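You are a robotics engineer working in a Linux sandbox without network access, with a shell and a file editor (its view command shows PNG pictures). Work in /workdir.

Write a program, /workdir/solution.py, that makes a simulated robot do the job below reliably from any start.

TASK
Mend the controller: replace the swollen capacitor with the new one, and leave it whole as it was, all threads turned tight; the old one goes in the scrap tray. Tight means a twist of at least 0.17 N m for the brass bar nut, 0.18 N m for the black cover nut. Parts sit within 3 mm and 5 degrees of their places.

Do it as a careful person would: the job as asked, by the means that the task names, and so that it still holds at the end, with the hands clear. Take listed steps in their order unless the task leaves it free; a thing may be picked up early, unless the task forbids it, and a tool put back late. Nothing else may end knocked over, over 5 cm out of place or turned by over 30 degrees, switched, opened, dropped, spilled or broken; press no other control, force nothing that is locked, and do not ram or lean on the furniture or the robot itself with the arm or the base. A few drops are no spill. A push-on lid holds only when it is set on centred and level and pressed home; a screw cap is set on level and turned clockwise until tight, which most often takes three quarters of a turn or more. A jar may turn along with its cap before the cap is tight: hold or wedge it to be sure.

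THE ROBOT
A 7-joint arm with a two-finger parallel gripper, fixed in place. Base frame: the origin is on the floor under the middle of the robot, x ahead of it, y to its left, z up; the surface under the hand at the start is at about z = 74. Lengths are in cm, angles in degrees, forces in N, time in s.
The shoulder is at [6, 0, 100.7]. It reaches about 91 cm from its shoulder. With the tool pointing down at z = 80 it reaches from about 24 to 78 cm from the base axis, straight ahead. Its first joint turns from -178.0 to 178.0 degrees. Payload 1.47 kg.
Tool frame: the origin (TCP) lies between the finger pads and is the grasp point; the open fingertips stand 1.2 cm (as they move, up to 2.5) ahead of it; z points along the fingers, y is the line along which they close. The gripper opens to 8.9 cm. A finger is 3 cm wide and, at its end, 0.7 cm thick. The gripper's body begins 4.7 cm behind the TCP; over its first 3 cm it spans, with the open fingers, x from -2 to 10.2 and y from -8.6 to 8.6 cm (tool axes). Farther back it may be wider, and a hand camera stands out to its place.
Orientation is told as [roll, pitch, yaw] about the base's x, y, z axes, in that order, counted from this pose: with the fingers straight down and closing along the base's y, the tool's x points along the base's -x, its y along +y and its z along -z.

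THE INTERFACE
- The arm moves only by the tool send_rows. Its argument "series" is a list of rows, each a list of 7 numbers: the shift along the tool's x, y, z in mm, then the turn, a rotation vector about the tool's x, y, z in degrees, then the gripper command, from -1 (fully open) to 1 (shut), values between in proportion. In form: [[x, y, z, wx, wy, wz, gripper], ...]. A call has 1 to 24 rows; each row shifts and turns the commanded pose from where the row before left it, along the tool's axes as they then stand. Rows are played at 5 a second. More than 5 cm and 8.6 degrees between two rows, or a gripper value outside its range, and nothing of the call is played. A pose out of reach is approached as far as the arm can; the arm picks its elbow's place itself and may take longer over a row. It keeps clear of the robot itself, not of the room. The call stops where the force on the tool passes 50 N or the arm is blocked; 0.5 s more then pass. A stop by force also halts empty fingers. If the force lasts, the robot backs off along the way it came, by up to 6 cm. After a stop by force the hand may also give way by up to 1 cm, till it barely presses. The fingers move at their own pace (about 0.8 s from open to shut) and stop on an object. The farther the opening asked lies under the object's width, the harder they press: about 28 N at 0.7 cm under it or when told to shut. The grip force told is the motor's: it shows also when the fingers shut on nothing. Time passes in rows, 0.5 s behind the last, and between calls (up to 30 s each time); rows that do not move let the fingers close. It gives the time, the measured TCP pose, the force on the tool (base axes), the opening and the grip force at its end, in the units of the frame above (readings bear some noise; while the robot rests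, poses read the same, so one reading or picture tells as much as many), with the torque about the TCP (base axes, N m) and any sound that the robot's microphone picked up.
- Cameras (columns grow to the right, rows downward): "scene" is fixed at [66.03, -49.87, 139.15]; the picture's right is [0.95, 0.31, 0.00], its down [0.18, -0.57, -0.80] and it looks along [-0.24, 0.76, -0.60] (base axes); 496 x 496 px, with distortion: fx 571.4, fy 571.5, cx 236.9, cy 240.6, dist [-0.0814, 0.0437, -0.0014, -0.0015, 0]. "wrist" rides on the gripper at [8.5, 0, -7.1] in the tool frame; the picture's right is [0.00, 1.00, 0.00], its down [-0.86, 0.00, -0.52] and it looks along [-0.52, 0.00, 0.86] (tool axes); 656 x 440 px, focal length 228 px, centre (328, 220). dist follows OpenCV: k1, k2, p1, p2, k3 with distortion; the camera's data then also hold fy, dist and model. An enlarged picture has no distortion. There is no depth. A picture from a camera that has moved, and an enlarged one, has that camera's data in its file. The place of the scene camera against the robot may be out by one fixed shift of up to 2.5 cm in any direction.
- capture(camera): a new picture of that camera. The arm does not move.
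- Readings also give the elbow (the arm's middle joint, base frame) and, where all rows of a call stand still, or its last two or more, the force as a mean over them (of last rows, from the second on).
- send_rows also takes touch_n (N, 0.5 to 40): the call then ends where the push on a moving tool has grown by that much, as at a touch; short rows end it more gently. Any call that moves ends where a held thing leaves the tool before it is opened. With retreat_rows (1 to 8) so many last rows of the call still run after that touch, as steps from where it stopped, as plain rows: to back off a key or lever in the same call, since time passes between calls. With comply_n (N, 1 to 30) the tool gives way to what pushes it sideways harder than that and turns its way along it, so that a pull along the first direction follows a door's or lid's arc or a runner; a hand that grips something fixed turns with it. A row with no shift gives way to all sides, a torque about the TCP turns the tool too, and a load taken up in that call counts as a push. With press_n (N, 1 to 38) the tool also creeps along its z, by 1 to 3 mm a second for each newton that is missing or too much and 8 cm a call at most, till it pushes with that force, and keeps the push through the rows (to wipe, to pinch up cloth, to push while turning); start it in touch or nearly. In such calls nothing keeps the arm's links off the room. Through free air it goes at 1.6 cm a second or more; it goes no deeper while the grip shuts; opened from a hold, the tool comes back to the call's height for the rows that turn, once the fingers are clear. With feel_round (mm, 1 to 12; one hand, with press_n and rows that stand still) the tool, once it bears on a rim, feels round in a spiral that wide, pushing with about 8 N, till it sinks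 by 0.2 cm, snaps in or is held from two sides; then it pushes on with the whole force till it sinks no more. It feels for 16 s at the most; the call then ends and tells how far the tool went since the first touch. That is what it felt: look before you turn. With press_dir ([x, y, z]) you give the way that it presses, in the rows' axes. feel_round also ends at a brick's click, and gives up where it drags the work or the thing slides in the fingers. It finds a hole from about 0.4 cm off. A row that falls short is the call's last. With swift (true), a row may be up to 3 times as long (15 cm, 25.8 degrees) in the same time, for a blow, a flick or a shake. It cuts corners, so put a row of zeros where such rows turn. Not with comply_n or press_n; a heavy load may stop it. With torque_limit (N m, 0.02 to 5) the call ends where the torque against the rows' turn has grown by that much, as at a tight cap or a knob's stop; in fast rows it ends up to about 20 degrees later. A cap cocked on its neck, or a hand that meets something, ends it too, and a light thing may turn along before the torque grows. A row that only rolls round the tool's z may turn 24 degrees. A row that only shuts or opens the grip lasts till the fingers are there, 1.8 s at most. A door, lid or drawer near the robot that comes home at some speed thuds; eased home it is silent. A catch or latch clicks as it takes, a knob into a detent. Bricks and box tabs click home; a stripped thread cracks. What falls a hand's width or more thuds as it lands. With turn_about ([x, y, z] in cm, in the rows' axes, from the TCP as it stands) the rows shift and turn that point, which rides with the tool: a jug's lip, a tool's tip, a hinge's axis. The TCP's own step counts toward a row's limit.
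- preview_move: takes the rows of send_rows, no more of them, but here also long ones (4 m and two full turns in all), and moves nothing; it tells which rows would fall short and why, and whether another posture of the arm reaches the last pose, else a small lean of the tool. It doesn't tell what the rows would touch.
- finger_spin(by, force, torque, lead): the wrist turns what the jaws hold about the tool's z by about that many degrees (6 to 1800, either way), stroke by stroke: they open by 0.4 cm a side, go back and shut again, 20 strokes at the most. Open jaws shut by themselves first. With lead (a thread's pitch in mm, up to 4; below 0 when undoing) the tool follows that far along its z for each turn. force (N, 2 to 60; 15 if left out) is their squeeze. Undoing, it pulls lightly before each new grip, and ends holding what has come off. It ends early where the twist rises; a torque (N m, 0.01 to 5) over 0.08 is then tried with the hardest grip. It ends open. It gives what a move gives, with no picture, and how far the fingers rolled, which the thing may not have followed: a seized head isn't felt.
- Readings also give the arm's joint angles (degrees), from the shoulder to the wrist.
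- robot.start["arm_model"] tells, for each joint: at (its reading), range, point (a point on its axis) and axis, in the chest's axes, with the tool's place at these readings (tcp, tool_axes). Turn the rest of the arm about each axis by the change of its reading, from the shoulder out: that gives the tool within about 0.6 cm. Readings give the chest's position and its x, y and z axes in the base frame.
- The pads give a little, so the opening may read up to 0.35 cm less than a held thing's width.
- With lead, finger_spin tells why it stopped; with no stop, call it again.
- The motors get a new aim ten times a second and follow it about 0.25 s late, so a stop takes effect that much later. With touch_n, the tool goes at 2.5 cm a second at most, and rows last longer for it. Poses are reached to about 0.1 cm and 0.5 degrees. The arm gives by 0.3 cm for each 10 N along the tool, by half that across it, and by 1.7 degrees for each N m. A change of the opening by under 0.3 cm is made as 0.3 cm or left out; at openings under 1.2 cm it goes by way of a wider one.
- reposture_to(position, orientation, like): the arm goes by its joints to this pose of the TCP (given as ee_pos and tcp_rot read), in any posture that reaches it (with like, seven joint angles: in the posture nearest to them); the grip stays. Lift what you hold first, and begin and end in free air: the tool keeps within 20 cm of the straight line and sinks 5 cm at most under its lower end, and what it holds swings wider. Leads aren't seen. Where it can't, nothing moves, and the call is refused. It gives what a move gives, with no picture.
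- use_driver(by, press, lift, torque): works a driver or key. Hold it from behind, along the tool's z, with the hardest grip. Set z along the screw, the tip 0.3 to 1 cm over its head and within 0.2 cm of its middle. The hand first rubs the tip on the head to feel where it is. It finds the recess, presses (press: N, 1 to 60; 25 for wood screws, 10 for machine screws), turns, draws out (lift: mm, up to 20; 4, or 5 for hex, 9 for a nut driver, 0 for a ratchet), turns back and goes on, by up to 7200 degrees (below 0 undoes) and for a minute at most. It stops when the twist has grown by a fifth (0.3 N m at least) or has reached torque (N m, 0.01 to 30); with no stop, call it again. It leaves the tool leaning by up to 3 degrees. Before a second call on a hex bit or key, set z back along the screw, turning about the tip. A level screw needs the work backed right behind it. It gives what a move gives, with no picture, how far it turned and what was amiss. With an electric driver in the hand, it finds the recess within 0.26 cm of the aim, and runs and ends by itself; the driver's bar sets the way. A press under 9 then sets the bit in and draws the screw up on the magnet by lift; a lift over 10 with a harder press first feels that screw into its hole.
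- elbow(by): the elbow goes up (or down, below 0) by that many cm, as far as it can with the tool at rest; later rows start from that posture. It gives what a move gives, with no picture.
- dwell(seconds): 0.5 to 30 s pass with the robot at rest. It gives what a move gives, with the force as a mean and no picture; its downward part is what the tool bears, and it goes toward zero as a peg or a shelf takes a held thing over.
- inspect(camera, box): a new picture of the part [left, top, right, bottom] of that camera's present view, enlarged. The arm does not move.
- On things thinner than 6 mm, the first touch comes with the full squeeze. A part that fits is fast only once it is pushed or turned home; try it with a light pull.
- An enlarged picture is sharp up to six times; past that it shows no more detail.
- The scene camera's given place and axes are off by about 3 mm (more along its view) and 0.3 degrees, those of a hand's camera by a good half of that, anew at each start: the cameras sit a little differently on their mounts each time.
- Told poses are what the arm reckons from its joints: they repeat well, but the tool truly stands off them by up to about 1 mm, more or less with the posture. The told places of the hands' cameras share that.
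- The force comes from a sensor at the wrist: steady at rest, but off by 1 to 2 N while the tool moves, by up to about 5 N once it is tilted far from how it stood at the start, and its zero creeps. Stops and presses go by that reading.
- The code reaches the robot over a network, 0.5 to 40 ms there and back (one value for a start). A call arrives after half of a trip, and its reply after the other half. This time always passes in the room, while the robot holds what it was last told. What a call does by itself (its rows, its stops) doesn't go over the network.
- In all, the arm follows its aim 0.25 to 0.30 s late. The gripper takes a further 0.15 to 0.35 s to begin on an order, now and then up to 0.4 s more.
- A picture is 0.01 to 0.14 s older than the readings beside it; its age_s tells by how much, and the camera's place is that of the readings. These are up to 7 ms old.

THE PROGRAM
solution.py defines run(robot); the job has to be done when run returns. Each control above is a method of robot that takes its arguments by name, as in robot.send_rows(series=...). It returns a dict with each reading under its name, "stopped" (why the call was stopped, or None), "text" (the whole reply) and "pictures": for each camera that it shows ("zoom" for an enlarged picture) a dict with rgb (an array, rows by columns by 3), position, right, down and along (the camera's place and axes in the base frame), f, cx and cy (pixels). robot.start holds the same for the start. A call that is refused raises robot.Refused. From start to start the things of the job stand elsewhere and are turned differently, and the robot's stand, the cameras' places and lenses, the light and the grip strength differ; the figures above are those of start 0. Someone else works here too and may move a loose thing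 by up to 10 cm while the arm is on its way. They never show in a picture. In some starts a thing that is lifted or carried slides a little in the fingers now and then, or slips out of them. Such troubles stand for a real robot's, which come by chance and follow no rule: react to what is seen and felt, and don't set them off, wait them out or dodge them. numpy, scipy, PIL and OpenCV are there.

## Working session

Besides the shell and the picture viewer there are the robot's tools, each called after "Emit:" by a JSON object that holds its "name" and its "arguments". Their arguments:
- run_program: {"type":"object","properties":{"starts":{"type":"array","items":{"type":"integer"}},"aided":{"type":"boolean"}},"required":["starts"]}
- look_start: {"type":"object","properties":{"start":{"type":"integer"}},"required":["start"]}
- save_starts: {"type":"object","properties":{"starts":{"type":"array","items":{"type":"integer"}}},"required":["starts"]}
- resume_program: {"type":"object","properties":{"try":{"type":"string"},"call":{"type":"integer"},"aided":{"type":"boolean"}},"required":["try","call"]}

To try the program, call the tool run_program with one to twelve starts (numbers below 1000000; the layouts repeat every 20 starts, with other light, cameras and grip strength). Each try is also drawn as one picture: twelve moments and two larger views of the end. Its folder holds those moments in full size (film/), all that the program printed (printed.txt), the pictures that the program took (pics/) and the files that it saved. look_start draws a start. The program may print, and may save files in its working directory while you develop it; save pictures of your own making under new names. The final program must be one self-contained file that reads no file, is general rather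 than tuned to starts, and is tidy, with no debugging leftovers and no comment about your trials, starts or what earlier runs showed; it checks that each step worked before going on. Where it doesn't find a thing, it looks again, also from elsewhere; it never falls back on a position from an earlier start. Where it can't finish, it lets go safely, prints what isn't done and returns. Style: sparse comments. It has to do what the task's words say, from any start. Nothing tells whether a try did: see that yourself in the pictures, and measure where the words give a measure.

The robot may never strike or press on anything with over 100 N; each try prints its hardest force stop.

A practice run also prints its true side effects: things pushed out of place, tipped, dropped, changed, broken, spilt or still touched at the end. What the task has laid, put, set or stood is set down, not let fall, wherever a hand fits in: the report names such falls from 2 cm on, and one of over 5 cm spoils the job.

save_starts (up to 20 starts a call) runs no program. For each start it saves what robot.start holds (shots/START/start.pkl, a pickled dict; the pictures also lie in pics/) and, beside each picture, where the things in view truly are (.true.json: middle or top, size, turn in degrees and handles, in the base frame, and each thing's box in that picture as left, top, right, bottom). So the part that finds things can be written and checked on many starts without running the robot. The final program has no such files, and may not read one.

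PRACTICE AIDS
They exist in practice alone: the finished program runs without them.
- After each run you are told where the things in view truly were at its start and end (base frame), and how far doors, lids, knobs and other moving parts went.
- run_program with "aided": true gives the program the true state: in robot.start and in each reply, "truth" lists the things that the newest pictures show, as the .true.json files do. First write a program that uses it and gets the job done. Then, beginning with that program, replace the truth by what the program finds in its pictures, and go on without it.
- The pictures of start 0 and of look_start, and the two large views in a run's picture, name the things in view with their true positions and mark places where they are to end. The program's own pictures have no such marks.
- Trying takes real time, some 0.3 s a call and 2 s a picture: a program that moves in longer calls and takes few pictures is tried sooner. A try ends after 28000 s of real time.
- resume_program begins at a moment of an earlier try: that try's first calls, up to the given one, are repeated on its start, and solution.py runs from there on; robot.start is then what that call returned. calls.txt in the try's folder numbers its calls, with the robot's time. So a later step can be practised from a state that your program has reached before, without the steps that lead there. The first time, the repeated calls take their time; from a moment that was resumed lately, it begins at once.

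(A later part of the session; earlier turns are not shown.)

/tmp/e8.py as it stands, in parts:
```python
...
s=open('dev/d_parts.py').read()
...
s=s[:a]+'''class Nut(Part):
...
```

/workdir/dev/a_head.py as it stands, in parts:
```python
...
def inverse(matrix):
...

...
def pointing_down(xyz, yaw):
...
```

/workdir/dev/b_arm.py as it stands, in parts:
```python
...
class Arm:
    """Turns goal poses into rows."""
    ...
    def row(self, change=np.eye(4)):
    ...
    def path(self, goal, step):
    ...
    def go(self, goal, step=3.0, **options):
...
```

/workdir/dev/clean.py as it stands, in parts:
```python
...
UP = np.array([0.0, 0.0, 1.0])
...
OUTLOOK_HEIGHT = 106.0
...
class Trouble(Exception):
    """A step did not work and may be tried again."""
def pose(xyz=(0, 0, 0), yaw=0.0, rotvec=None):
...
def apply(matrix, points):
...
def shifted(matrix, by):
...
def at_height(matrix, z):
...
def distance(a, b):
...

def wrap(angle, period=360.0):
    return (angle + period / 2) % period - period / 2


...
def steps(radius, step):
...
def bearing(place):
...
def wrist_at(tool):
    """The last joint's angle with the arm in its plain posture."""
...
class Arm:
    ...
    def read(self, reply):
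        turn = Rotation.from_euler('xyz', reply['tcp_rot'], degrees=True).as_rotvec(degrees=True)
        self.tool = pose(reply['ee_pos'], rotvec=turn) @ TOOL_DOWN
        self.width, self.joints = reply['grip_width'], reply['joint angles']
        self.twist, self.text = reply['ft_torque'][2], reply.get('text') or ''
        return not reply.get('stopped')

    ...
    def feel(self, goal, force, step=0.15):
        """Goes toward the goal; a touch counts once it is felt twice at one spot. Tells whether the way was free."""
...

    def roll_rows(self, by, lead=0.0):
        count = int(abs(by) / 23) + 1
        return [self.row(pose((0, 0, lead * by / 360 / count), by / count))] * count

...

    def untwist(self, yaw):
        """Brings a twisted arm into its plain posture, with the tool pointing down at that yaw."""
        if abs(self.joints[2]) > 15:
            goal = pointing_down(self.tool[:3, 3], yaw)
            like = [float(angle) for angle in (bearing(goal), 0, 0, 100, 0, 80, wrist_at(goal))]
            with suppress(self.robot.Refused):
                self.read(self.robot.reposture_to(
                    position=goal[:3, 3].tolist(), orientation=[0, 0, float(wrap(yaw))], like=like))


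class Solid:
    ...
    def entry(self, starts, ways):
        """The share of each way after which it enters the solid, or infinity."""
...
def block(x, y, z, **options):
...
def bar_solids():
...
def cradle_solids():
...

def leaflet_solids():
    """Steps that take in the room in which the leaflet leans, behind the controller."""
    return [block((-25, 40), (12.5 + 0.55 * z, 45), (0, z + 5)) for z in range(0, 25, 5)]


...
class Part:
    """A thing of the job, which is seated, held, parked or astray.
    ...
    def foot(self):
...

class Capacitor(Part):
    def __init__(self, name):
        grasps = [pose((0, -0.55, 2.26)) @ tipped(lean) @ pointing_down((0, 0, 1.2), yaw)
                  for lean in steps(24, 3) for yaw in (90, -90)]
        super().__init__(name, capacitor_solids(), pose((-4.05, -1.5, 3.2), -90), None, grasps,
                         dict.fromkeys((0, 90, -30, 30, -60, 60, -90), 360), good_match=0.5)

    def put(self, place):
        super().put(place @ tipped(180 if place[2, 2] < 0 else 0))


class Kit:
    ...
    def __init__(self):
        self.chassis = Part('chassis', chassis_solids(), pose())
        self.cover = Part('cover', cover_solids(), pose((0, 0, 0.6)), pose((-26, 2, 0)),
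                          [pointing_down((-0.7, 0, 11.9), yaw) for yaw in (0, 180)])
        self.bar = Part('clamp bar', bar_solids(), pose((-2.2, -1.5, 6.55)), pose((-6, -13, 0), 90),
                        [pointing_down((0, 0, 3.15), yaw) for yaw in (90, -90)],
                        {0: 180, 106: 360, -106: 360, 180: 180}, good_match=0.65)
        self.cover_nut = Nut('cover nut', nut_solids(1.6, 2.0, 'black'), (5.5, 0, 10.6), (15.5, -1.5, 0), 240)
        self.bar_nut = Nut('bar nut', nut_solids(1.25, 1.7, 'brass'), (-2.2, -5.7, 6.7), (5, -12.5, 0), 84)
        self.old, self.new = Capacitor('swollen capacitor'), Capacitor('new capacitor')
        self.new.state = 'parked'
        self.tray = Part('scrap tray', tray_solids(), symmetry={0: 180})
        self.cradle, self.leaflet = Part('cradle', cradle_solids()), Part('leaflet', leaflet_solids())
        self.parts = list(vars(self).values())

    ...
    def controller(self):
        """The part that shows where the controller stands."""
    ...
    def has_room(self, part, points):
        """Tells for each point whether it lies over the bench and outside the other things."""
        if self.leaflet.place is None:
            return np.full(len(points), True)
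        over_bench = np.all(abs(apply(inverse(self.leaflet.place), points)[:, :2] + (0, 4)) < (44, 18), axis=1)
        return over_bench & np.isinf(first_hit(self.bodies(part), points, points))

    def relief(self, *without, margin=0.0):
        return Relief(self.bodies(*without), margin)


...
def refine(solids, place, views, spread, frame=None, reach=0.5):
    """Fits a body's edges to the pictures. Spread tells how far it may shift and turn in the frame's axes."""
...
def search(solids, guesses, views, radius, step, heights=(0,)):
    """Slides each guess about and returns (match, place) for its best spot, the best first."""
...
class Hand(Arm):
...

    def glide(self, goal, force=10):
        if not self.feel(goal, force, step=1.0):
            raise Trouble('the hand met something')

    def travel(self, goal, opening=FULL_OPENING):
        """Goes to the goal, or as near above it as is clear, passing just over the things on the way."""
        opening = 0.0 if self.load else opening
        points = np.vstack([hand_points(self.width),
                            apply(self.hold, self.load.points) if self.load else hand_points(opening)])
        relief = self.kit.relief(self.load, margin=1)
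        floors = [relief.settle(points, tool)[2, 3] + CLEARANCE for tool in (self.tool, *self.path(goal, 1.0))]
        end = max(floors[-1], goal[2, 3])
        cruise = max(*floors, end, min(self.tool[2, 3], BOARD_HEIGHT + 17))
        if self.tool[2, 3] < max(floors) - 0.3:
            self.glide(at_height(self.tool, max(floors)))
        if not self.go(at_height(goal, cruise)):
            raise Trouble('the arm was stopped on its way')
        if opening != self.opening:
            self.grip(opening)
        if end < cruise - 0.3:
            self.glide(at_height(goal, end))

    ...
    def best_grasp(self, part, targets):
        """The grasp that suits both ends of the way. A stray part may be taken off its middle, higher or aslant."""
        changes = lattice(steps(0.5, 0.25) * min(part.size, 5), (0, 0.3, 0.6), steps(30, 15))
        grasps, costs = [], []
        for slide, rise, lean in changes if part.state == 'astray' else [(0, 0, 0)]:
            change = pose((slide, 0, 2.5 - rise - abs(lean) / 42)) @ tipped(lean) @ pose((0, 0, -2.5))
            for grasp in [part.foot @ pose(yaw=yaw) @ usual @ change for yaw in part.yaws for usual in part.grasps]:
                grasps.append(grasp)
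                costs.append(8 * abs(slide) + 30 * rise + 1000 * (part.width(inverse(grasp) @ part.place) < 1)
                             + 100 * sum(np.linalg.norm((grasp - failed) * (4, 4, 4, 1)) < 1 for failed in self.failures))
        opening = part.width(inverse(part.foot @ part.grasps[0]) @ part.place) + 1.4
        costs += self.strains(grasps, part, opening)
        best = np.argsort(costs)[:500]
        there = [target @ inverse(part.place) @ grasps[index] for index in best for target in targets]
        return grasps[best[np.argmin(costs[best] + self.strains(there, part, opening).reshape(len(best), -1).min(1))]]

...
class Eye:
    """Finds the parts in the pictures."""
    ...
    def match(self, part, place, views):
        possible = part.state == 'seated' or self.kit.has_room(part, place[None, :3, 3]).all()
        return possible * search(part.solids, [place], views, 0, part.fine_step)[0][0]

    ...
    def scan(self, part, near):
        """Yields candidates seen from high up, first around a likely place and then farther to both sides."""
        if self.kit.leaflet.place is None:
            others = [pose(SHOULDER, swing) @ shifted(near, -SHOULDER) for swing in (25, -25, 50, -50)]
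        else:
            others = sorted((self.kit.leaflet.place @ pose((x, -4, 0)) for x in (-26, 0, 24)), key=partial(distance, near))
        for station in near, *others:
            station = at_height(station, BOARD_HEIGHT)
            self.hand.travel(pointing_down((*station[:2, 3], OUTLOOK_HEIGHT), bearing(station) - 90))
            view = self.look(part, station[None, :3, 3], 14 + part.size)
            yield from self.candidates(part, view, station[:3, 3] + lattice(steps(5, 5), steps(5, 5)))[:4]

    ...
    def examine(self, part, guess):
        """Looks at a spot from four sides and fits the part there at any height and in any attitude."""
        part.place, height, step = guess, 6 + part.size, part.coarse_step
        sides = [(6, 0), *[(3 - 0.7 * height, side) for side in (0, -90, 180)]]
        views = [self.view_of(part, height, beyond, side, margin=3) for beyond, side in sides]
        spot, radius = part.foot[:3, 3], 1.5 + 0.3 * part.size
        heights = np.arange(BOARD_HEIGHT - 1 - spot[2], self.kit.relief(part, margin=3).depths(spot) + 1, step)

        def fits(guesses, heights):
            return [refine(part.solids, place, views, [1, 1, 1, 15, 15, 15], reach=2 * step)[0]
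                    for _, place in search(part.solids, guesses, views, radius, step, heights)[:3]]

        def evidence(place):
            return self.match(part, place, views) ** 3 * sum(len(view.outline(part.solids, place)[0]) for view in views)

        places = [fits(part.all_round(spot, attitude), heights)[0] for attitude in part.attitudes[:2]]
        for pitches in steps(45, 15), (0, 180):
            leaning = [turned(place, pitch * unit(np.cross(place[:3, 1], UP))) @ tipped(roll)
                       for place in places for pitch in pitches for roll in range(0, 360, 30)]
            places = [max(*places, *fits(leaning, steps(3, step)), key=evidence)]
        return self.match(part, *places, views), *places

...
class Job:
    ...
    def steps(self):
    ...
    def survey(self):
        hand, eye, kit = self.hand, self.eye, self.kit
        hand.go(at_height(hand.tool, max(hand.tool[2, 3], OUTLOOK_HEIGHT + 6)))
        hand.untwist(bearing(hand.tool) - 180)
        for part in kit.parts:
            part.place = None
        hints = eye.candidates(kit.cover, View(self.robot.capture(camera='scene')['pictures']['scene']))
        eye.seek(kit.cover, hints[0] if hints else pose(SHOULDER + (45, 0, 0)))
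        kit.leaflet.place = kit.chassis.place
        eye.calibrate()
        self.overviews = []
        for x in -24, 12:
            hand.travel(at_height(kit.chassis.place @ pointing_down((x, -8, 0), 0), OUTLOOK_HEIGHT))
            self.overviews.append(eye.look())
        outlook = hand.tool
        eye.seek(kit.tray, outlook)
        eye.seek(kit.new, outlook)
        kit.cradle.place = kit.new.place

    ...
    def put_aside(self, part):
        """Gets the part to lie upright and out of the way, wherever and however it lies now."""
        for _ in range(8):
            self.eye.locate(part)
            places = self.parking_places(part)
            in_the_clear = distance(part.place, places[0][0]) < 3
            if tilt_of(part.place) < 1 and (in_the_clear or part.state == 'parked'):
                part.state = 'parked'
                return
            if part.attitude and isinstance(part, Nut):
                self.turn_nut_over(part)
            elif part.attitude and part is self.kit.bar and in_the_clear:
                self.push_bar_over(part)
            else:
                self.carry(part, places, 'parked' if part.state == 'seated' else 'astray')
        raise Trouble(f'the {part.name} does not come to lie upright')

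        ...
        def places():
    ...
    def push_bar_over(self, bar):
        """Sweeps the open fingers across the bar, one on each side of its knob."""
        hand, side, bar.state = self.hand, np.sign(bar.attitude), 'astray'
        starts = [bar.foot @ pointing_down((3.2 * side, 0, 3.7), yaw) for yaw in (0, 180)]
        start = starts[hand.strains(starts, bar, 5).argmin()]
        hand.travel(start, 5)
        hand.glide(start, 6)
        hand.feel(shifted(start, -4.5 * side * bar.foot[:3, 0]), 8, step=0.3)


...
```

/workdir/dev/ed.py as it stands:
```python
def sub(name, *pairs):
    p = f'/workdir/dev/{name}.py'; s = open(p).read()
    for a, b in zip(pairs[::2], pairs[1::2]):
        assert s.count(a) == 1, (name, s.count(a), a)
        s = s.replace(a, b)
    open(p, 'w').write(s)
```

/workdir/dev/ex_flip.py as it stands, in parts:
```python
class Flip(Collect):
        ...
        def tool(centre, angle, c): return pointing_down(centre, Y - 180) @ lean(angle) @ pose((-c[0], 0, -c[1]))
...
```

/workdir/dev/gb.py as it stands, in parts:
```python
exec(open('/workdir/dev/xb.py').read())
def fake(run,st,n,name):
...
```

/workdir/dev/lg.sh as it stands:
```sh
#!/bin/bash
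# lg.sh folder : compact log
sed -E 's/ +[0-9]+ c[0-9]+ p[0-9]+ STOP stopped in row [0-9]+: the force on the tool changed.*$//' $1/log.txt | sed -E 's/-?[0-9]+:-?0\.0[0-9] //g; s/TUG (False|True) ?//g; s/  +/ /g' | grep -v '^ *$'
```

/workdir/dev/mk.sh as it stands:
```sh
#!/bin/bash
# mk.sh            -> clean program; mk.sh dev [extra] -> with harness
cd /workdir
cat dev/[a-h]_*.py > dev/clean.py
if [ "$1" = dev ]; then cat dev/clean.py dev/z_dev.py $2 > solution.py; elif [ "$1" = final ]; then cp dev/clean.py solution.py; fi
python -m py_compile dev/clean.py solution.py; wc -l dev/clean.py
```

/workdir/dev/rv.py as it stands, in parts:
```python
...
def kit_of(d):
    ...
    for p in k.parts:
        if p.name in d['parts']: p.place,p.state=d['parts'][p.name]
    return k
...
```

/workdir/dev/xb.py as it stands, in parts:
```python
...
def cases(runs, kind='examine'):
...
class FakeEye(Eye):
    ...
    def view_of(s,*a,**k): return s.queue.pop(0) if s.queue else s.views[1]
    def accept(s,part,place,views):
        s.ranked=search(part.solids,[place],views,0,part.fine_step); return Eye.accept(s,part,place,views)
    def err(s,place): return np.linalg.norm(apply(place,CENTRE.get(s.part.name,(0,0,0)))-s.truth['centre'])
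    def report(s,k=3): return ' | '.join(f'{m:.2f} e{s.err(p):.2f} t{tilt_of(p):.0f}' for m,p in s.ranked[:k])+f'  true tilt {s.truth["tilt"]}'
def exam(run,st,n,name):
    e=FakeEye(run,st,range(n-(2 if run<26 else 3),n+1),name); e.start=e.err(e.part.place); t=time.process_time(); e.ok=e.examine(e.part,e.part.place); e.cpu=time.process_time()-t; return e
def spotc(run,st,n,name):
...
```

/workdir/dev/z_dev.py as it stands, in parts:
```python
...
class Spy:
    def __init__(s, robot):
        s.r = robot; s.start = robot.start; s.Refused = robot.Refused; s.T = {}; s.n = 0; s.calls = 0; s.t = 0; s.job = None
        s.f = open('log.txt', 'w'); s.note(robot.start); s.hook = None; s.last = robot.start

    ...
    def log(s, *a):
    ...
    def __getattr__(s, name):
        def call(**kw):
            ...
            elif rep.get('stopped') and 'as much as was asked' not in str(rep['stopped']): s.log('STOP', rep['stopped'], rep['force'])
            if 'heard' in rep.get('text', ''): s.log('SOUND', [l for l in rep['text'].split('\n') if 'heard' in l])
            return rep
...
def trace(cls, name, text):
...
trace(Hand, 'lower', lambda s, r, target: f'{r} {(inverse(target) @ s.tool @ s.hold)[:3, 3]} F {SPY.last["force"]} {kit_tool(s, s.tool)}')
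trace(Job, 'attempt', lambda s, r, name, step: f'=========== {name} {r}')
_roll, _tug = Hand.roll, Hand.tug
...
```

View /tmp/m1.png

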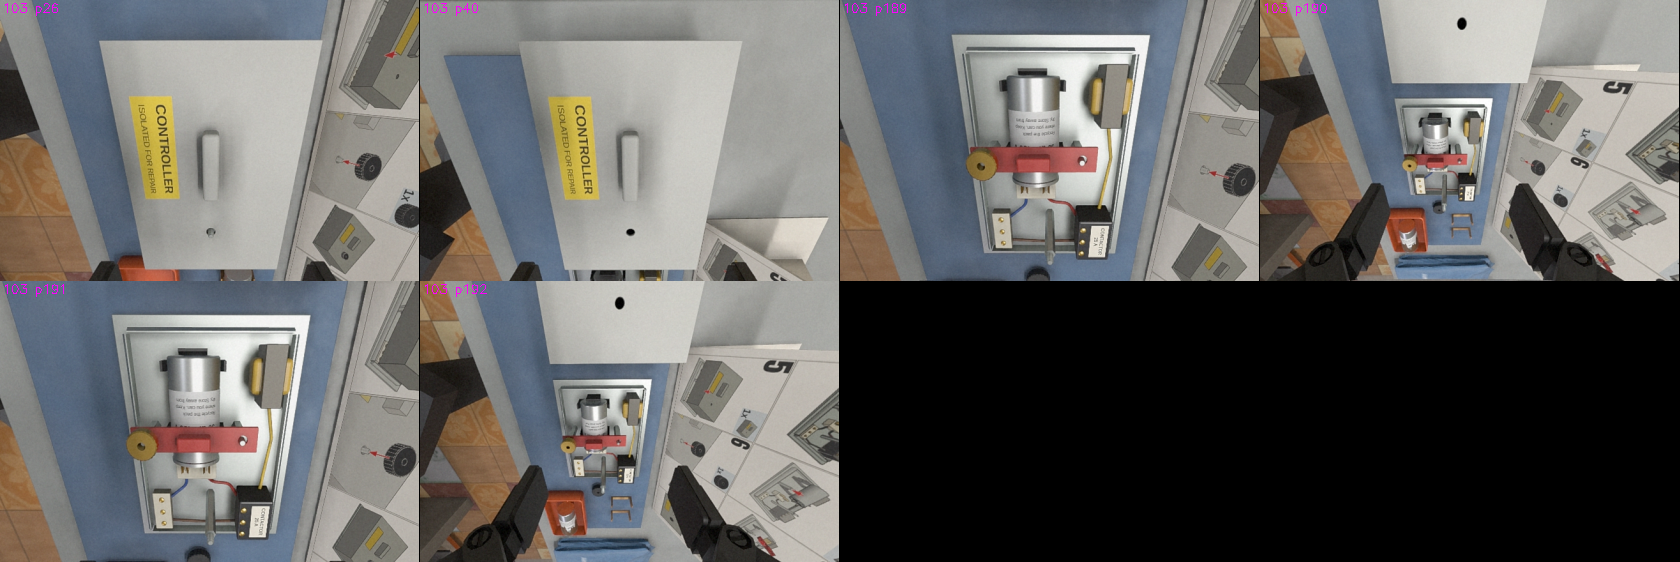

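```bash
cd /workdir && cat > /tmp/probe.py <<'E'


def run(robot):
    np.set_printoptions(precision=2, suppress=True)
    arm = Arm(robot)
    print(robot.start['text'])
    goal = pointing_down((30.16, 58.1, 97.5), -48.6)
    poses = [arm.tool, *arm.path(goal, 3.0)]
    rows = [arm.row(inverse(a) @ b) for a, b in zip(poses, poses[1:])]
    print(robot.preview_move(series=rows)['text'])
    print(arm.go(goal), arm.text)
    print(robot.start['arm_model'] if 'arm_model' in robot.start else None)
    print(arm.go(goal), arm.text)
E
cat dev/a_head.py dev/b_arm.py /tmp/probe.py > solution.py
```

```text
(no output)
```

Emit:
{"name": "resume_program", "arguments": {"try": "027_start103", "call": 1186, "aided": true}}

```text
start 103: the program ran to its end; ended at 2015 s after 3 calls; force stops 0; side effects: none; picture: runs/028_start103/film.png
truly, at the start (base frame, cm): new capacitor middle [64.7, 23.0, 77.5], turned 42.0 degrees; controller cover middle [45.9, 37.2, 81.1], turned -48.0 degrees; black cover nut middle [49.6, 33.1, 85.5], turned -48.0 degrees; scrap tray top [54.5, 11.9, 75.3], turned -48.0 degrees; controller chassis middle [45.9, 37.2, 80.1], turned -48.0 degrees; blue kit board middle [43.0, 35.9, 76.0], turned -48.0 degrees; scrap tray middle [54.5, 11.9, 76.6], turned -48.0 degrees; controller leaflet middle [66.2, 49.3, 87.3], turned -47.0 degrees
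truly, at the end (base frame, cm): new capacitor middle [42.5, 38.8, 78.1], turned 42.0 degrees; red clamp bar middle [43.4, 38.0, 81.4], turned 132.0 degrees; controller cover middle [30.1, 58.1, 80.5], turned -48.0 degrees; brass bar nut middle [40.2, 35.1, 81.7], turned 35.0 degrees; black cover nut middle [55.1, 24.6, 75.9], turned 90.0 degrees; swollen capacitor middle [55.5, 11.0, 77.6], turned 42.0 degrees; scrap tray top [54.5, 11.9, 75.3], turned -48.0 degrees; controller chassis middle [45.9, 37.2, 80.1], turned -48.0 degrees; blue kit board middle [43.0, 35.9, 76.0], turned -48.0 degrees; controller leaflet middle [66.2, 49.3, 87.3], turned -47.0 degrees; scrap tray middle [54.5, 11.9, 76.6], turned -48.0 degrees
time_s: 2013.0
ee_pos: [45.62, 37.57, 97.26]
tcp_rot: [-0.2, -0.1, -48.3]
force: [-0.3, -0.5, -0.1]
ft_torque: [0.06, -0.07, 0.02]
grip_width: 8.88
finger_force: 0.0
joint angles: [164.9, -65.6, -79.5, 92.5, -64.8, 98.7, -50.2]
elbow: [32.7, -1.91, 113.69]
joints allow a turn about the tool's z of: [250.0, -130.0]
chest position: [0.01, 0.01, 100.69]
chest axes: [[1.0, 0.0, 0.0], [0.0, 1.0, 0.0], [0.0, 0.0, 1.0]]
would fall short: row 4, 5, 6, 7, 8, 9 (row 4: joint 1 at its end (1 is at the shoulder); short by 2.8 cm and 0.0 degrees; another posture of the arm reaches the last pose)
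True time_s: 2014.5
ee_pos: [40.43, 44.48, 97.4]
tcp_rot: [0.0, 0.3, -48.3]
force: [0.1, -0.4, -0.4]
ft_torque: [0.04, 0.0, 0.01]
grip_width: 8.88
finger_force: 0.1
joint angles: [175.4, -54.6, -90.6, 89.4, -54.4, 89.7, -47.1]
elbow: [30.29, 3.3, 117.6]
out of reach, approached as far as the arm can: row 4 (row 4: joint 1 at its end (1 is at the shoulder); short by 2.8 cm and 0.0 degrees)
joints allow a turn about the tool's z of: [220.0, -130.0]
chest position: [0.01, 0.01, 100.69]
chest axes: [[1.0, 0.0, 0.0], [0.0, 1.0, 0.0], [0.0, 0.0, 1.0]]
{'at': [46.67, -13.21, -10.2, 116.99, -2.33, 75.99, -142.65], 'range': [[-175.0, 175.0], [-116.0, 118.0], [-175.0, 175.0], [-3.0, 181.0], [-175.0, 175.0], [-95.0, 178.0], [-175.0, 175.0]], 'point': [[6.0, 0.0, 0.0], [6.0, 0.0, 0.0], [1.4, -4.87, 28.52], [5.53, -1.85, 29.71], [33.65, 19.17, 28.95], [33.65, 19.17, 28.95], [39.7, 23.79, 19.26]], 'axis': [[0.0, 0.0, 1.0], [-0.7274, 0.6862, 0.0], [-0.1568, -0.1662, 0.9735], [-0.5976, 0.8008, 0.0405], [0.7718, 0.5882, -0.2414], [-0.606, 0.7955, 0.001], [0.0, 0.0012, -1.0]], 'slides': [False, False, False, False, False, False, False], 'tcp': [39.69, 23.81, 4.28], 'tool_axes': [[-1.0, 0.0009, 0.0], [0.0009, 1.0, 0.0012], [0.0, 0.0012, -1.0]]}
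True time_s: 2015.3
ee_pos: [40.35, 44.5, 97.36]
tcp_rot: [0.2, 0.2, -48.6]
force: [0.1, -0.5, -0.8]
ft_torque: [0.06, 0.0, 0.02]
grip_width: 8.88
finger_force: 0.0
joint angles: [175.2, -54.5, -90.5, 89.8, -54.5, 89.4, -46.6]
elbow: [30.21, 3.31, 117.71]
out of reach, approached as far as the arm can: row 1 (row 1: joint 1 at its end (1 is at the shoulder); short by 2.8 cm and 0.0 degrees)
joints allow a turn about the tool's z of: [220.0, -130.0]
chest position: [0.01, 0.01, 100.69]
chest axes: [[1.0, 0.0, 0.0], [0.0, 1.0, 0.0], [0.0, 0.0, 1.0]]
```

```bash
cd /workdir && cat > /tmp/probe.py <<'E'


def run(robot):
    np.set_printoptions(precision=2, suppress=True)
    arm = Arm(robot)
    for by in 10, 30, 30, 5:
        try:
            r = robot.elbow(by=by); print(by, r['stopped'], r['text'])
        except robot.Refused as e:
            print('refused', by, e)
E
cat dev/a_head.py dev/b_arm.py /tmp/probe.py > solution.py
```

```text
(no output)
```

Emit:
{"name": "resume_program", "arguments": {"try": "027_start103", "call": 1186, "aided": true}}

```text
start 103: the program ran to its end; ended at 2017 s after 4 calls; force stops 0; side effects: none; picture: runs/029_start103/film.png
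truly, at the start (base frame, cm): new capacitor middle [64.7, 23.0, 77.5], turned 42.0 degrees; controller cover middle [45.9, 37.2, 81.1], turned -48.0 degrees; black cover nut middle [49.6, 33.1, 85.5], turned -48.0 degrees; scrap tray top [54.5, 11.9, 75.3], turned -48.0 degrees; controller chassis middle [45.9, 37.2, 80.1], turned -48.0 degrees; blue kit board middle [43.0, 35.9, 76.0], turned -48.0 degrees; scrap tray middle [54.5, 11.9, 76.6], turned -48.0 degrees; controller leaflet middle [66.2, 49.3, 87.3], turned -47.0 degrees
truly, at the end (base frame, cm): new capacitor middle [42.5, 38.8, 78.1], turned 42.0 degrees; red clamp bar middle [43.4, 38.0, 81.4], turned 132.0 degrees; controller cover middle [30.1, 58.1, 80.5], turned -48.0 degrees; brass bar nut middle [40.2, 35.1, 81.7], turned 35.0 degrees; black cover nut middle [55.1, 24.6, 75.9], turned 90.0 degrees; swollen capacitor middle [55.5, 11.0, 77.6], turned 42.0 degrees; scrap tray top [54.5, 11.9, 75.3], turned -48.0 degrees; controller chassis middle [45.9, 37.2, 80.1], turned -48.0 degrees; blue kit board middle [43.0, 35.9, 76.0], turned -48.0 degrees; controller leaflet middle [66.2, 49.3, 87.3], turned -47.0 degrees; scrap tray middle [54.5, 11.9, 76.6], turned -48.0 degrees
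10 None time_s: 2014.2
ee_pos: [45.59, 37.58, 97.22]
tcp_rot: [-0.1, -0.1, -48.2]
force: [-0.1, -0.4, 0.2]
ft_torque: [0.05, -0.02, 0.01]
grip_width: 8.88
finger_force: 0.0
joint angles: [164.4, -39.1, -101.2, 95.6, -39.2, 78.8, -62.6]
elbow: [25.99, -0.22, 122.8]
chest position: [0.01, 0.01, 100.69]
chest axes: [[1.0, 0.0, 0.0], [0.0, 1.0, 0.0], [0.0, 0.0, 1.0]]
30 None time_s: 2015.3
ee_pos: [45.61, 37.52, 97.17]
tcp_rot: [-0.1, -0.1, -48.2]
force: [0.5, -0.4, -1.2]
ft_torque: [0.06, 0.04, 0.01]
grip_width: 8.88
finger_force: 0.0
joint angles: [170.9, -27.5, -115.6, 96.8, -26.0, 72.5, -70.8]
elbow: [22.1, 2.22, 125.62]
out of reach, approached as far as the arm can: row 1
chest position: [0.02, 0.01, 100.69]
chest axes: [[1.0, 0.0, -0.0001], [0.0, 1.0, 0.0001], [0.0001, -0.0001, 1.0]]
30 None time_s: 2016.2
ee_pos: [45.59, 37.55, 97.19]
tcp_rot: [-0.1, -0.1, -48.2]
force: [-0.1, -0.4, -0.4]
ft_torque: [0.05, -0.03, 0.02]
grip_width: 8.88
finger_force: 0.0
joint angles: [175.0, -24.1, -121.9, 97.2, -21.6, 70.9, -73.7]
elbow: [20.81, 3.21, 126.3]
out of reach, approached as far as the arm can: row 1
chest position: [0.01, 0.01, 100.69]
chest axes: [[1.0, 0.0, 0.0], [0.0, 1.0, 0.0], [0.0, 0.0, 1.0]]
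5 None time_s: 2017.1
ee_pos: [45.59, 37.55, 97.19]
tcp_rot: [-0.1, -0.1, -48.2]
force: [-0.2, -0.4, -0.4]
ft_torque: [0.04, -0.04, 0.02]
grip_width: 8.88
finger_force: 0.0
joint angles: [175.0, -24.1, -121.9, 97.2, -21.6, 70.9, -73.6]
elbow: [20.81, 3.21, 126.3]
out of reach, approached as far as the arm can: row 1
chest position: [0.01, 0.01, 100.69]
chest axes: [[1.0, 0.0, 0.0], [0.0, 1.0, 0.0], [0.0, 0.0, 1.0]]
```

```bash
cd /workdir && export OMP_NUM_THREADS=1; cat > /tmp/e.py <<'E'
exec(open('dev/ed.py').read())
sub('a_head', '''def wrap(angle''', '''def gap(a, b):
    """Like distance, but a turn of ten degrees counts as much as a centimetre."""
    return np.linalg.norm((a - b) * (4, 4, 4, 1))


def wrap(angle''')
sub('b_arm', "return not reply.get('stopped')", "return not reply.get('stopped') and 'out of reach' not in self.text",
'''
    def untwist(self, yaw):
        """Brings a twisted arm into its plain posture, with the tool pointing down at that yaw."""
        if abs(self.joints[2]) > 15:
            goal = pointing_down(self.tool[:3, 3], yaw)
            like = [float(angle) for angle in (bearing(goal), 0, 0, 100, 0, 80, wrist_at(goal))]
            with suppress(self.robot.Refused):
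                self.read(self.robot.reposture_to(
                    position=goal[:3, 3].tolist(), orientation=[0, 0, float(wrap(yaw))], like=like))
''', '''
    def untwist(self):
        """Brings the arm back into its plain posture, high in free air."""
        self.glide(at_height(self.tool, OUTLOOK_HEIGHT + 6))
        swing = float(bearing(self.tool))
        with suppress(self.robot.Refused):
            self.read(self.robot.reposture_to(position=self.tool[:3, 3].tolist(), orientation=[0, 0, wrap(swing - 90)],
                                              like=[swing, 0, 0, 100, 0, 80, -90]))
''', '''    def roll_rows(''', '''    def glide(self, goal, force=10):
        if not self.feel(goal, force, step=1.0):
            raise Trouble('the hand met something')

    def roll_rows(''')
sub('f_hand', '''    def glide(self, goal, force=10):
        if not self.feel(goal, force, step=1.0):
            raise Trouble('the hand met something')

''', '', '''        opening = 0.0 if self.load else opening
''', '''        if abs(self.joints[2]) > 30 and not self.load:
            self.untwist()
        opening = 0.0 if self.load else opening
''', "sum(np.linalg.norm((grasp - failed) * (4, 4, 4, 1)) < 1 for failed", "sum(gap(grasp, failed) < 1 for failed",
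"steps(30, 15))", "steps(45, 15))")
sub('d_parts', '''def leaflet_solids():
    """Steps that take in the room in which the leaflet leans, behind the controller."""
    return [block((-25, 40), (12.5 + 0.55 * z, 45), (0, z + 5)) for z in range(0, 25, 5)]
''', '''def bench_solids():
    """The table, the kit board, and steps that take in the room in which the leaflet leans."""
    return [block((-60, 60), (-22, 45), (-20, -1)), block((-36, 34), (-17, 11), (-2, -0.1)),
            *[block((-25, 40), (12.5 + 0.55 * z, 45), (0, z + 5)) for z in range(0, 25, 5)]]
''', '''class Capacitor(Part):''', '''class Bar(Part):
    def __init__(self):
        grasps = [pointing_down((0, 0, 3.15), yaw) for yaw in (90, -90)]
        super().__init__('clamp bar', bar_solids(), pose((-2.2, -1.5, 6.55)), pose((-6, -13, 0), 90), grasps,
                         {0: 180, -106: 360, 180: 180}, good_match=0.65)

    def put(self, place):
        super().put(place @ pose(yaw=180 if place[2, 0] < 0 else 0))


class Capacitor(Part):''', '''        self.bar = Part('clamp bar', bar_solids(), pose((-2.2, -1.5, 6.55)), pose((-6, -13, 0), 90),
                        [pointing_down((0, 0, 3.15), yaw) for yaw in (90, -90)],
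                        {0: 180, 106: 360, -106: 360, 180: 180}, good_match=0.65)
''', '''        self.bar = Bar()
''', "self.cradle, self.leaflet = Part('cradle', cradle_solids()), Part('leaflet', leaflet_solids())",
"self.cradle, self.bench = Part('cradle', cradle_solids()), Part('bench', bench_solids())",
"if self.leaflet.place is None", "if self.bench.place is None", "inverse(self.leaflet.place)", "inverse(self.bench.place)",
'''    def relief(self''', '''    def plausibility(self, part, place):
        """Falls from one to zero as a loose part would sink into other things."""
        if part.state == 'seated':
            return 1.0
        return self.has_room(part, apply(place, part.points) + 0.4 * UP).mean() ** 3

    def relief(self''')
sub('g_eye', '''        possible = part.state == 'seated' or self.kit.has_room(part, place[None, :3, 3]).all()
        return possible * search''', '''        return self.kit.plausibility(part, place) * search''',
"if self.kit.leaflet.place is None", "if self.kit.bench.place is None", "(self.kit.leaflet.place @", "(self.kit.bench.place @",
'''            return [refine(part.solids, place, views, [1, 1, 1, 15, 15, 15], reach=2 * step)[0]
                    for _, place in search(part.solids, guesses, views, radius, step, heights)[:3]]
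''', '''            found = search(part.solids, guesses, views, radius, step, heights)
            found.sort(key=lambda entry: -entry[0] * self.kit.plausibility(part, entry[1]))
            return [refine(part.solids, place, views, [1, 1, 1, 15, 15, 15], reach=2 * step)[0] for _, place in found[:3]]
''', "for pitches in steps(45, 15), (0, 180)", "for pitches in steps(90, 15), (0, 180)")
sub('h_job', '''        hand.go(at_height(hand.tool, max(hand.tool[2, 3], OUTLOOK_HEIGHT + 6)))
        hand.untwist(bearing(hand.tool) - 180)
''', '''        hand.untwist()
''', "kit.leaflet.place = kit", "kit.bench.place = kit",
"in_the_clear = distance(part.place, places[0][0]) < 3", "in_the_clear = any(gap(part.place, place) < 3 for place in places[0])",
'''        """Sweeps the open fingers across the bar, one on each side of its knob."""
        hand, side, bar.state = self.hand, np.sign(bar.attitude), 'astray'
        starts = [bar.foot @ pointing_down((3.2 * side, 0, 3.7), yaw) for yaw in (0, 180)]
''', '''        """Sweeps the open fingers across the bar, one on each side of its knob, away from the table's edge."""
        hand, bar.state = self.hand, 'astray'
        way = bar.foot[:3, 0] * np.sign(bar.foot[:3, 0] @ self.kit.bench.place[:3, 1])
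        starts = [shifted(bar.foot @ pointing_down((0, 0, 3.7), yaw), -3.2 * way) for yaw in (0, 180)]
''', "shifted(start, -4.5 * side * bar.foot[:3, 0])", "shifted(start, 4.5 * way)")
sub('rv', "if p.name in d['parts']: p.place,p.state=d['parts'][p.name]", "n='leaflet' if p.name=='bench' and 'leaflet' in d['parts'] else p.name\n        if n in d['parts']: p.place,p.state=d['parts'][n]")
sub('z_dev', "            if 'heard' in rep", "            if 'out of reach' in rep.get('text', ''): s.log('SHORT', [l for l in rep['text'].split('\\n') if 'out of reach' in l], rep['joint angles'])\n            if 'joint angles' in rep: print(s.calls, name, rep['ee_pos'], rep['tcp_rot'], rep['joint angles'], rep['grip_width'], rep['force'], rep['ft_torque'], file=s.g, flush=True)\n            if 'heard' in rep",
"s.f = open('log.txt', 'w');", "s.f = open('log.txt', 'w'); s.g = open('joints.txt', 'w');",
"trace(Job, 'attempt'", "trace(Hand, 'untwist', lambda s, r: f'{s.joints}')\ntrace(Job, 'attempt'")
sub('xb', '''    def accept(s,part,place,views):
        s.ranked=search(part.solids,[place],views,0,part.fine_step); return Eye.accept(s,part,place,views)
''', '''    def accept(s,part,m,place):
        s.ranked=[(m,place)]; return Eye.accept(s,part,m,place)
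''', "pat=r'p(\\d+) examine (.*?) (True|False)' if kind=='examine'", "pat=r'p(\\d+) examine (.*?) (True|False|\\d\\.\\d\\d)' if kind=='examine'",
"e.ok=e.examine(e.part,e.part.place);", "e.ok=e.accept(e.part,*e.examine(e.part,e.part.place));")
E
python /tmp/e.py && dev/mk.sh; cat > /tmp/t10.py <<'E'
exec(open('/workdir/dev/xb.py').read())
C=[c for c in cases([26,27]) if c[2]>22]
for c in C[int(sys.argv[1])::2]:
    e=exam(*c[:4]); print(*c,f'start {e.start:.1f} ->',e.ok,e.report(),f'{e.cpu:.0f}s',flush=True)
E
python - <<'E'
exec(open('/workdir/dev/xb.py').read())
print(len([c for c in cases([26,27]) if c[2]>22]))
E
(python /tmp/t10.py 0 > /tmp/x0.txt 2>&1 &); (python /tmp/t10.py 1 > /tmp/x1.txt 2>&1 &) ; sleep 400; cat /tmp/x0.txt /tmp/x1.txt
```

```text
1167 dev/clean.py
470
26 101 31 cover 0.89 start 0.3 -> True 0.89 e0.15 t0  true tilt 0 10s
26 101 50 clamp bar 0.90 start 0.5 -> True 0.89 e0.10 t13  true tilt 13 15s
26 101 83 bar nut 0.83 start 0.2 -> True 0.83 e0.13 t180  true tilt 180 18s
26 101 99 bar nut 0.86 start 0.2 -> True 0.86 e0.20 t90  true tilt 90 18s
26 101 115 bar nut 0.89 start 0.3 -> True 0.89 e0.11 t0  true tilt 0 18s
26 101 144 cover nut 0.74 start 0.3 -> True 0.74 e0.17 t0  true tilt 0 19s
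26 101 152 cover nut 0.12 start 16.5 -> False 0.07 e17.24 t97  true tilt 0 18s
26 101 161 cover nut 0.03 start 6.8 -> False 0.22 e8.69 t70  true tilt 0 17s
26 101 169 cover nut 0.13 start 11.0 -> False 0.12 e14.26 t96  true tilt 0 16s
26 101 178 cover nut 0.09 start 22.8 -> False 0.09 e20.16 t150  true tilt 0 20s
26 102 27 cover nut 0.94 start 0.1 -> True 0.94 e0.14 t0  true tilt 0 25s
26 102 47 bar nut 0.90 start 1.0 -> True 0.90 e0.12 t180  true tilt 180 18s
26 102 63 bar nut 0.38 start 7.3 -> False 0.39 e8.42 t28  true tilt 90 20s
26 102 75 bar nut 0.94 start 0.1 -> True 0.94 e0.09 t0  true tilt 0 19s
26 102 96 swollen capacitor 0.70 start 3.2 -> True 0.70 e1.18 t33  true tilt 80 34s
26 102 112 new capacitor 0.53 start 11.9 -> False 0.42 e14.16 t127  true tilt 90 36s
26 102 120 new capacitor 0.42 start 18.5 -> False 0.31 e15.29 t0  true tilt 90 37s
26 101 37 cover 0.89 start 0.2 -> True 0.89 e0.15 t0  true tilt 0 10s
26 101 58 clamp bar 0.93 start 0.1 -> True 0.93 e0.09 t0  true tilt 0 14s
26 101 91 bar nut 0.87 start 0.1 -> True 0.87 e0.12 t180  true tilt 180 16s
26 101 107 bar nut 0.94 start 0.2 -> True 0.94 e0.11 t1  true tilt 0 17s
26 101 136 cover nut 0.77 start 0.1 -> True 0.77 e0.14 t0  true tilt 0 20s
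26 101 148 cover nut 0.00 start 14.4 -> False 0.14 e14.57 t91  true tilt 0 19s
26 101 157 cover nut 0.75 start 0.2 -> True 0.75 e0.15 t1  true tilt 0 19s
26 101 165 cover nut 0.00 start 20.9 -> False 0.31 e19.63 t77  true tilt 0 22s
26 101 174 cover nut 0.04 start 21.2 -> False 0.31 e20.43 t92  true tilt 0 18s
26 101 182 cover nut 0.79 start 0.3 -> True 0.79 e0.14 t0  true tilt 0 19s
26 102 35 cover nut 0.76 start 0.1 -> True 0.76 e0.14 t0  true tilt 0 19s
26 102 55 bar nut 0.90 start 0.1 -> True 0.90 e0.11 t180  true tilt 180 18s
26 102 67 bar nut 0.90 start 0.1 -> True 0.90 e0.19 t90  true tilt 90 18s
26 102 83 bar nut 0.90 start 0.1 -> True 0.90 e0.08 t0  true tilt 0 17s
26 102 108 new capacitor 0.53 start 12.4 -> False 0.41 e14.04 t90  true tilt 90 35s
26 102 116 new capacitor 0.41 start 10.7 -> False 0.37 e16.11 t94  true tilt 90 39s
26 102 125 new capacitor 0.46 start 13.7 -> False 0.23 e13.56 t2  true tilt 90 38s
```

```bash
cd /workdir && pkill -f t10.py; export OMP_NUM_THREADS=1; for s in 102 104 106 107 110 114 117; do echo "== $s"; grep -E "examine|INJECT|attempt.*False" runs/027_start$s/log.txt | sed -E 's/^.* ([0-9]+ c[0-9]+ p)/\1/; s/  +/ /g' | awk '{print}' | python -c "
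import sys,re
n=0
for l in sys.stdin:
    m=re.search(r'examine (.*?) (\d\.\d\d) .*tilt (\d+) \| err \[(.*?)\] .*ttilt (\d+)',l)
    if not m: print(l.strip()[:100]); n=0; continue
    e=sum(float(x)**2 for x in m.group(4).split())**.5
    if e>0.7 and e<7 and n<2: print(l.strip()[:170]); n+=1
"; done
```

```text
== 102
220 c121 p22 INJECT drop ('cover nut', False) 10 24
565 c345 p42 INJECT drop ('bar nut', False) 0 4
962 c577 p91 INJECT drop ('swollen capacitor', False) 5 12
990 c598 p96 examine swollen capacitor 0.71 at [11.89 -6.78 4.85] yaw 94.5 tilt 89 | err [-1.15 -0.14 -0.25] dyaw -2.8 ttilt 79 [17s]
1086 c641 p103 INJECT drop ('new capacitor', True) 4 10
1259 c717 p125 examine new capacitor 0.85 at [16.58 8.71 2.15] yaw 12.5 tilt 116 | err [-0.25 1.08 -0.05] dyaw 0.2 ttilt 90 [17s]
1635 c890 p157 INJECT drop ('clamp bar', True) 10 11
2422 c1382 p225 INJECT drop ('cover nut', True) 1 22
2452 c1405 p230 examine cover nut 0.66 at [15.28 2.54 0.29] yaw 85.1 tilt 1 | err [ 0.01 -0.02 -0.71] dyaw 3.1 ttilt 180 [10s]
== 104
222 c118 p22 INJECT drop ('cover nut', False) 20 24
378 c200 p44 examine cover nut 0.67 at [18.4 -2.47 0.23] yaw 38.0 tilt 1 | err [-0.01 -0. -0.77] dyaw -17.4 ttilt 180 [11s]
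972 c499 p116 INJECT drop ('cover', False) 8 9
1241 c679 p129 INJECT drop ('clamp bar', False) 5 11
1393 c756 p145 INJECT drop ('swollen capacitor', False) 1 12
1418 c776 p150 examine swollen capacitor 0.61 at [ 3.3 -3.09 5.41] yaw 10.4 tilt 103 | err [-0.31 1.08 0.21] dyaw -18.9 ttilt 110 [18s]
1485 c800 p158 examine swollen capacitor 0.40 at [ 8.11 -1.75 0.98] yaw -0.3 tilt 93 | err [ 4.5 2.43 -4.22] dyaw -29.6 ttilt 110 [18s]
1890 c994 p202 INJECT drop ('bar nut', True) 1 7
2073 c1105 p227 examine bar nut 0.54 at [-26.98 -2.95 9.26] yaw -89.6 tilt 91 | err [-6.53 -0.45 -1.04] dyaw 1.1 ttilt 90 [9s]
2497 c1401 p257 INJECT drop ('cover', True) 7 9
2920 c1627 p321 attempt =========== fitting the cover False [110s]
== 106
285 c154 p26 INJECT drop ('cover', False) 3 9
660 c399 p53 INJECT drop ('clamp bar', False) 4 11
813 c477 p69 INJECT drop ('swollen capacitor', False) 0 12
903 c521 p82 examine swollen capacitor 0.33 at [ 1.81 -5.11 1.38] yaw 91.6 tilt 68 | err [ 3.26 -4.32 -3.72] dyaw -1.6 ttilt 59 [18s]
937 c533 p86 examine swollen capacitor 0.79 at [-2.3 -1.02 4.36] yaw 105.1 tilt 80 | err [-0.85 -0.23 -0.74] dyaw 12.0 ttilt 59 [18s]
1086 c605 p98 INJECT drop ('clamp bar', True) 0 11
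1508 c909 p124 INJECT drop ('cover nut', True) 0 24
== 107
222 c119 p22 INJECT drop ('cover nut', False) 9 24
369 c195 p37 INJECT drop ('cover', False) 7 9
691 c412 p55 INJECT drop ('swollen capacitor', False) 2 12
824 c477 p67 INJECT drop ('new capacitor', True) 7 9
852 c497 p72 examine new capacitor 0.79 at [-4.93 -4.4 3.49] yaw 1.2 tilt 155 | err [ 0. 1.18 -0.41] dyaw 35.0 ttilt 77 [19s]
1381 c736 p120 INJECT drop ('clamp bar', True) 6 11
2254 c1190 p250 attempt =========== fitting the clamp bar False [250s]
== 110
582 c355 p41 INJECT drop ('swollen capacitor', False) 9 12
643 c388 p50 examine swollen capacitor 0.66 at [ 21.63 -10.46 2.46] yaw 93.7 tilt 101 | err [-1.18 -0.01 -0.24] dyaw -0.1 ttilt 90 [17s]
696 c405 p53 INJECT drop ('new capacitor', True) 5 10
760 c438 p62 examine new capacitor 0.47 at [3.18 1.93 7.1 ] yaw 84.5 tilt 127 | err [ 2.66 -1.14 1.1 ] dyaw 23.7 ttilt 13 [19s]
795 c450 p66 examine new capacitor 0.42 at [2.78 2.88 6.92] yaw 86.9 tilt 90 | err [ 2.26 -0.19 0.92] dyaw 26.1 ttilt 13 [15s]
3365 c1476 p397 attempt =========== fitting the new capacitor False [1241s]
== 114
297 c158 p29 INJECT drop ('cover', False) 8 9
620 c375 p47 INJECT drop ('swollen capacitor', False) 1 12
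747 c438 p59 INJECT drop ('new capacitor', True) 7 10
811 c470 p68 examine new capacitor 0.39 at [-4.98 -3.19 3.32] yaw -177.7 tilt 156 | err [ 2.59 -0.68 -2.58] dyaw 9.8 ttilt 40 [17s]
844 c482 p72 examine new capacitor 0.38 at [-5.22 -1.59 3.68] yaw 179.1 tilt 5 | err [ 2.34 0.92 -2.22] dyaw 6.5 ttilt 40 [17s]
2088 c1114 p193 INJECT drop ('cover', True) 5 10
2272 c1221 p215 INJECT drop ('cover nut', True) 23 24
== 117
485 c303 p31 INJECT drop ('bar nut', False) 1 4
2100 c1157 p263 attempt =========== taking off the bar nut False [450s]
```

```bash
cd /workdir && export OMP_NUM_THREADS=1; dev/lg.sh runs/027_start104 | awk '/INJECT drop \(.cover., True/{f=1} f' | grep -E "examine|TROUBLE" | head -8 | cut -c1-200;  dev/lg.sh runs/027_start107 | awk '/INJECT drop \(.clamp bar., True/{f=1} f' | grep -E "examine|TROUBLE" | head -12 | cut -c1-200; dev/lg.sh runs/027_start110 | awk '/INJECT drop \(.new cap/{f=1} f' | grep -E "examine|TROUBLE" | head -12 | cut -c1-200
```

```text
 2503 c1405 p257 TROUBLE the cover slipped out < attempt fit carry set_down travel go play
 2521 c1421 p262 examine cover 0.68 at [-8.63 0.11 -0.72] yaw -1.6 tilt 106 | err [-5.37 0.21 -8.82] dyaw -0.1 ttilt 12 [7s]
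 2552 c1439 p268 examine cover 0.68 at [-8.48 0.17 -0.62] yaw -1.6 tilt 106 | err [-5.22 0.27 -8.72] dyaw -0.0 ttilt 12 [7s]
 2570 c1444 p268 TROUBLE the fingers met something on their way to the cover < attempt fit put_aside carry pick take
 2598 c1462 p273 examine cover 0.68 at [-8.61 0.12 -0.67] yaw -1.6 tilt 105 | err [-5.35 0.22 -8.77] dyaw -0.1 ttilt 12 [7s]
 2630 c1480 p279 examine cover 0.27 at [ 6.32 -0.32 2.03] yaw 178.4 tilt 75 | err [ 9.59 -0.21 -6.07] dyaw -0.0 ttilt 12 [8s]
 2654 c1492 p283 examine cover 0.72 at [-8.59 0.15 -0.81] yaw -1.5 tilt 105 | err [-5.32 0.26 -8.91] dyaw 0.1 ttilt 12 [6s]
 2672 c1497 p283 TROUBLE the fingers met something on their way to the cover < attempt fit put_aside carry pick take
 1387 c740 p120 TROUBLE the clamp bar slipped out < attempt fit carry set_down travel go play
 1409 c758 p125 examine clamp bar 0.94 at [-5.58 -5.62 2.31] yaw 174.8 tilt 147 | err [-0.02 0.01 -0.19] dyaw -1.4 ttilt 147 [10s]
 1485 c797 p133 examine clamp bar 0.97 at [ -5.73 -13.04 0.81] yaw 90.2 tilt 180 | err [ 0. 0. -0.19] dyaw 0.0 ttilt 180 [10s]
 1539 c824 p139 examine clamp bar 0.83 at [ -5.76 -15.05 0.53] yaw 90.7 tilt 108 | err [ 0.03 -0.02 -0.37] dyaw 0.5 ttilt 107 [10s]
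 1592 c851 p145 examine clamp bar 0.93 at [ -5.75 -21.2 -0.22] yaw -90.1 tilt 108 | err [ 0.03 -0.02 -0.22] dyaw -0.3 ttilt 107 [9s]
 1620 c861 p146 TROUBLE the fingers missed the clamp bar < attempt fit put_aside carry pick take
 1645 c879 p151 examine clamp bar 0.20 at [23.86 -6.51 4.76] yaw -90.1 tilt 89 | err [26.04 43.79 74.46] dyaw -28.3 ttilt 95 [9s]
 1676 c895 p155 examine clamp bar 0.13 at [5.5 1.43 0.84] yaw 142.2 tilt 127 | err [ 7.67 51.73 70.54] dyaw 24.0 ttilt 95 [7s]
 1699 c907 p159 examine clamp bar 0.09 at [4.62 1.61 0.9 ] yaw 127.3 tilt 10 | err [ 6.79 51.9 70.6 ] dyaw 9.2 ttilt 95 [8s]
 1724 c920 p163 examine clamp bar 0.23 at [22.06 -7.59 3.08] yaw -92.7 tilt 103 | err [24.24 42.71 72.78] dyaw -30.9 ttilt 95 [8s]
 1754 c936 p168 examine clamp bar 0.16 at [25.81 -7.1 2.26] yaw -94.6 tilt 92 | err [27.98 43.19 71.96] dyaw -32.8 ttilt 95 [9s]
 1779 c948 p172 examine clamp bar 0.12 at [ 6.17 3.17 -1.19] yaw 152.6 tilt 79 | err [ 8.34 53.47 68.51] dyaw 34.4 ttilt 95 [7s]
 702 c409 p53 TROUBLE the new capacitor slipped out < attempt fit carry set_down travel go play
 725 c426 p58 examine new capacitor 0.51 at [ 8.1 -2.2 -0.19] yaw -1.7 tilt 12 | err [ 7.58 -5.28 -6.19] dyaw 27.5 ttilt 13 [19s]
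 760 c438 p62 examine new capacitor 0.47 at [3.18 1.93 7.1 ] yaw 84.5 tilt 127 | err [ 2.66 -1.14 1.1 ] dyaw 23.7 ttilt 13 [19s]
 795 c450 p66 examine new capacitor 0.42 at [2.78 2.88 6.92] yaw 86.9 tilt 90 | err [ 2.26 -0.19 0.92] dyaw 26.1 ttilt 13 [15s]
 826 c462 p70 examine new capacitor 0.36 at [-4.98 -2.75 1.38] yaw 179.3 tilt 42 | err [-5.5 -5.82 -4.62] dyaw 28.4 ttilt 13 [16s]
 867 c478 p75 examine new capacitor 0.45 at [ 8.1 -3.09 1.25] yaw 179.9 tilt 1 | err [ 7.57 -6.17 -4.75] dyaw 29.1 ttilt 13 [17s]
 900 c490 p79 examine new capacitor 0.45 at [-0.26 -2.73 3.08] yaw -179.7 tilt 166 | err [-0.79 -5.8 -2.92] dyaw 29.5 ttilt 13 [17s]
 933 c502 p83 examine new capacitor 0.42 at [3.3 2.8 8.38] yaw -94.6 tilt 145 | err [ 2.78 -0.27 2.38] dyaw 24.5 ttilt 13 [15s]
 964 c514 p87 examine new capacitor 0.42 at [-5. -3.14 1.64] yaw 179.9 tilt 103 | err [-5.53 -6.21 -4.36] dyaw 29.1 ttilt 13 [17s]
 1005 c530 p92 examine new capacitor 0.00 at [ 22.85 -10.37 2.47] yaw -86.1 tilt 3 | err [ 22.33 -13.45 -3.53] dyaw 33.1 ttilt 13 [14s]
 1035 c543 p96 examine new capacitor 0.00 at [ 22.86 -10.41 2.45] yaw -87.0 tilt 0 | err [ 22.33 -13.49 -3.55] dyaw 32.1 ttilt 13 [13s]
 1064 c555 p100 examine new capacitor 0.52 at [ 7.22 -3.49 -0.09] yaw -180.0 tilt 153 | err [ 6.7 -6.56 -6.09] dyaw 29.2 ttilt 13 [15s]
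```

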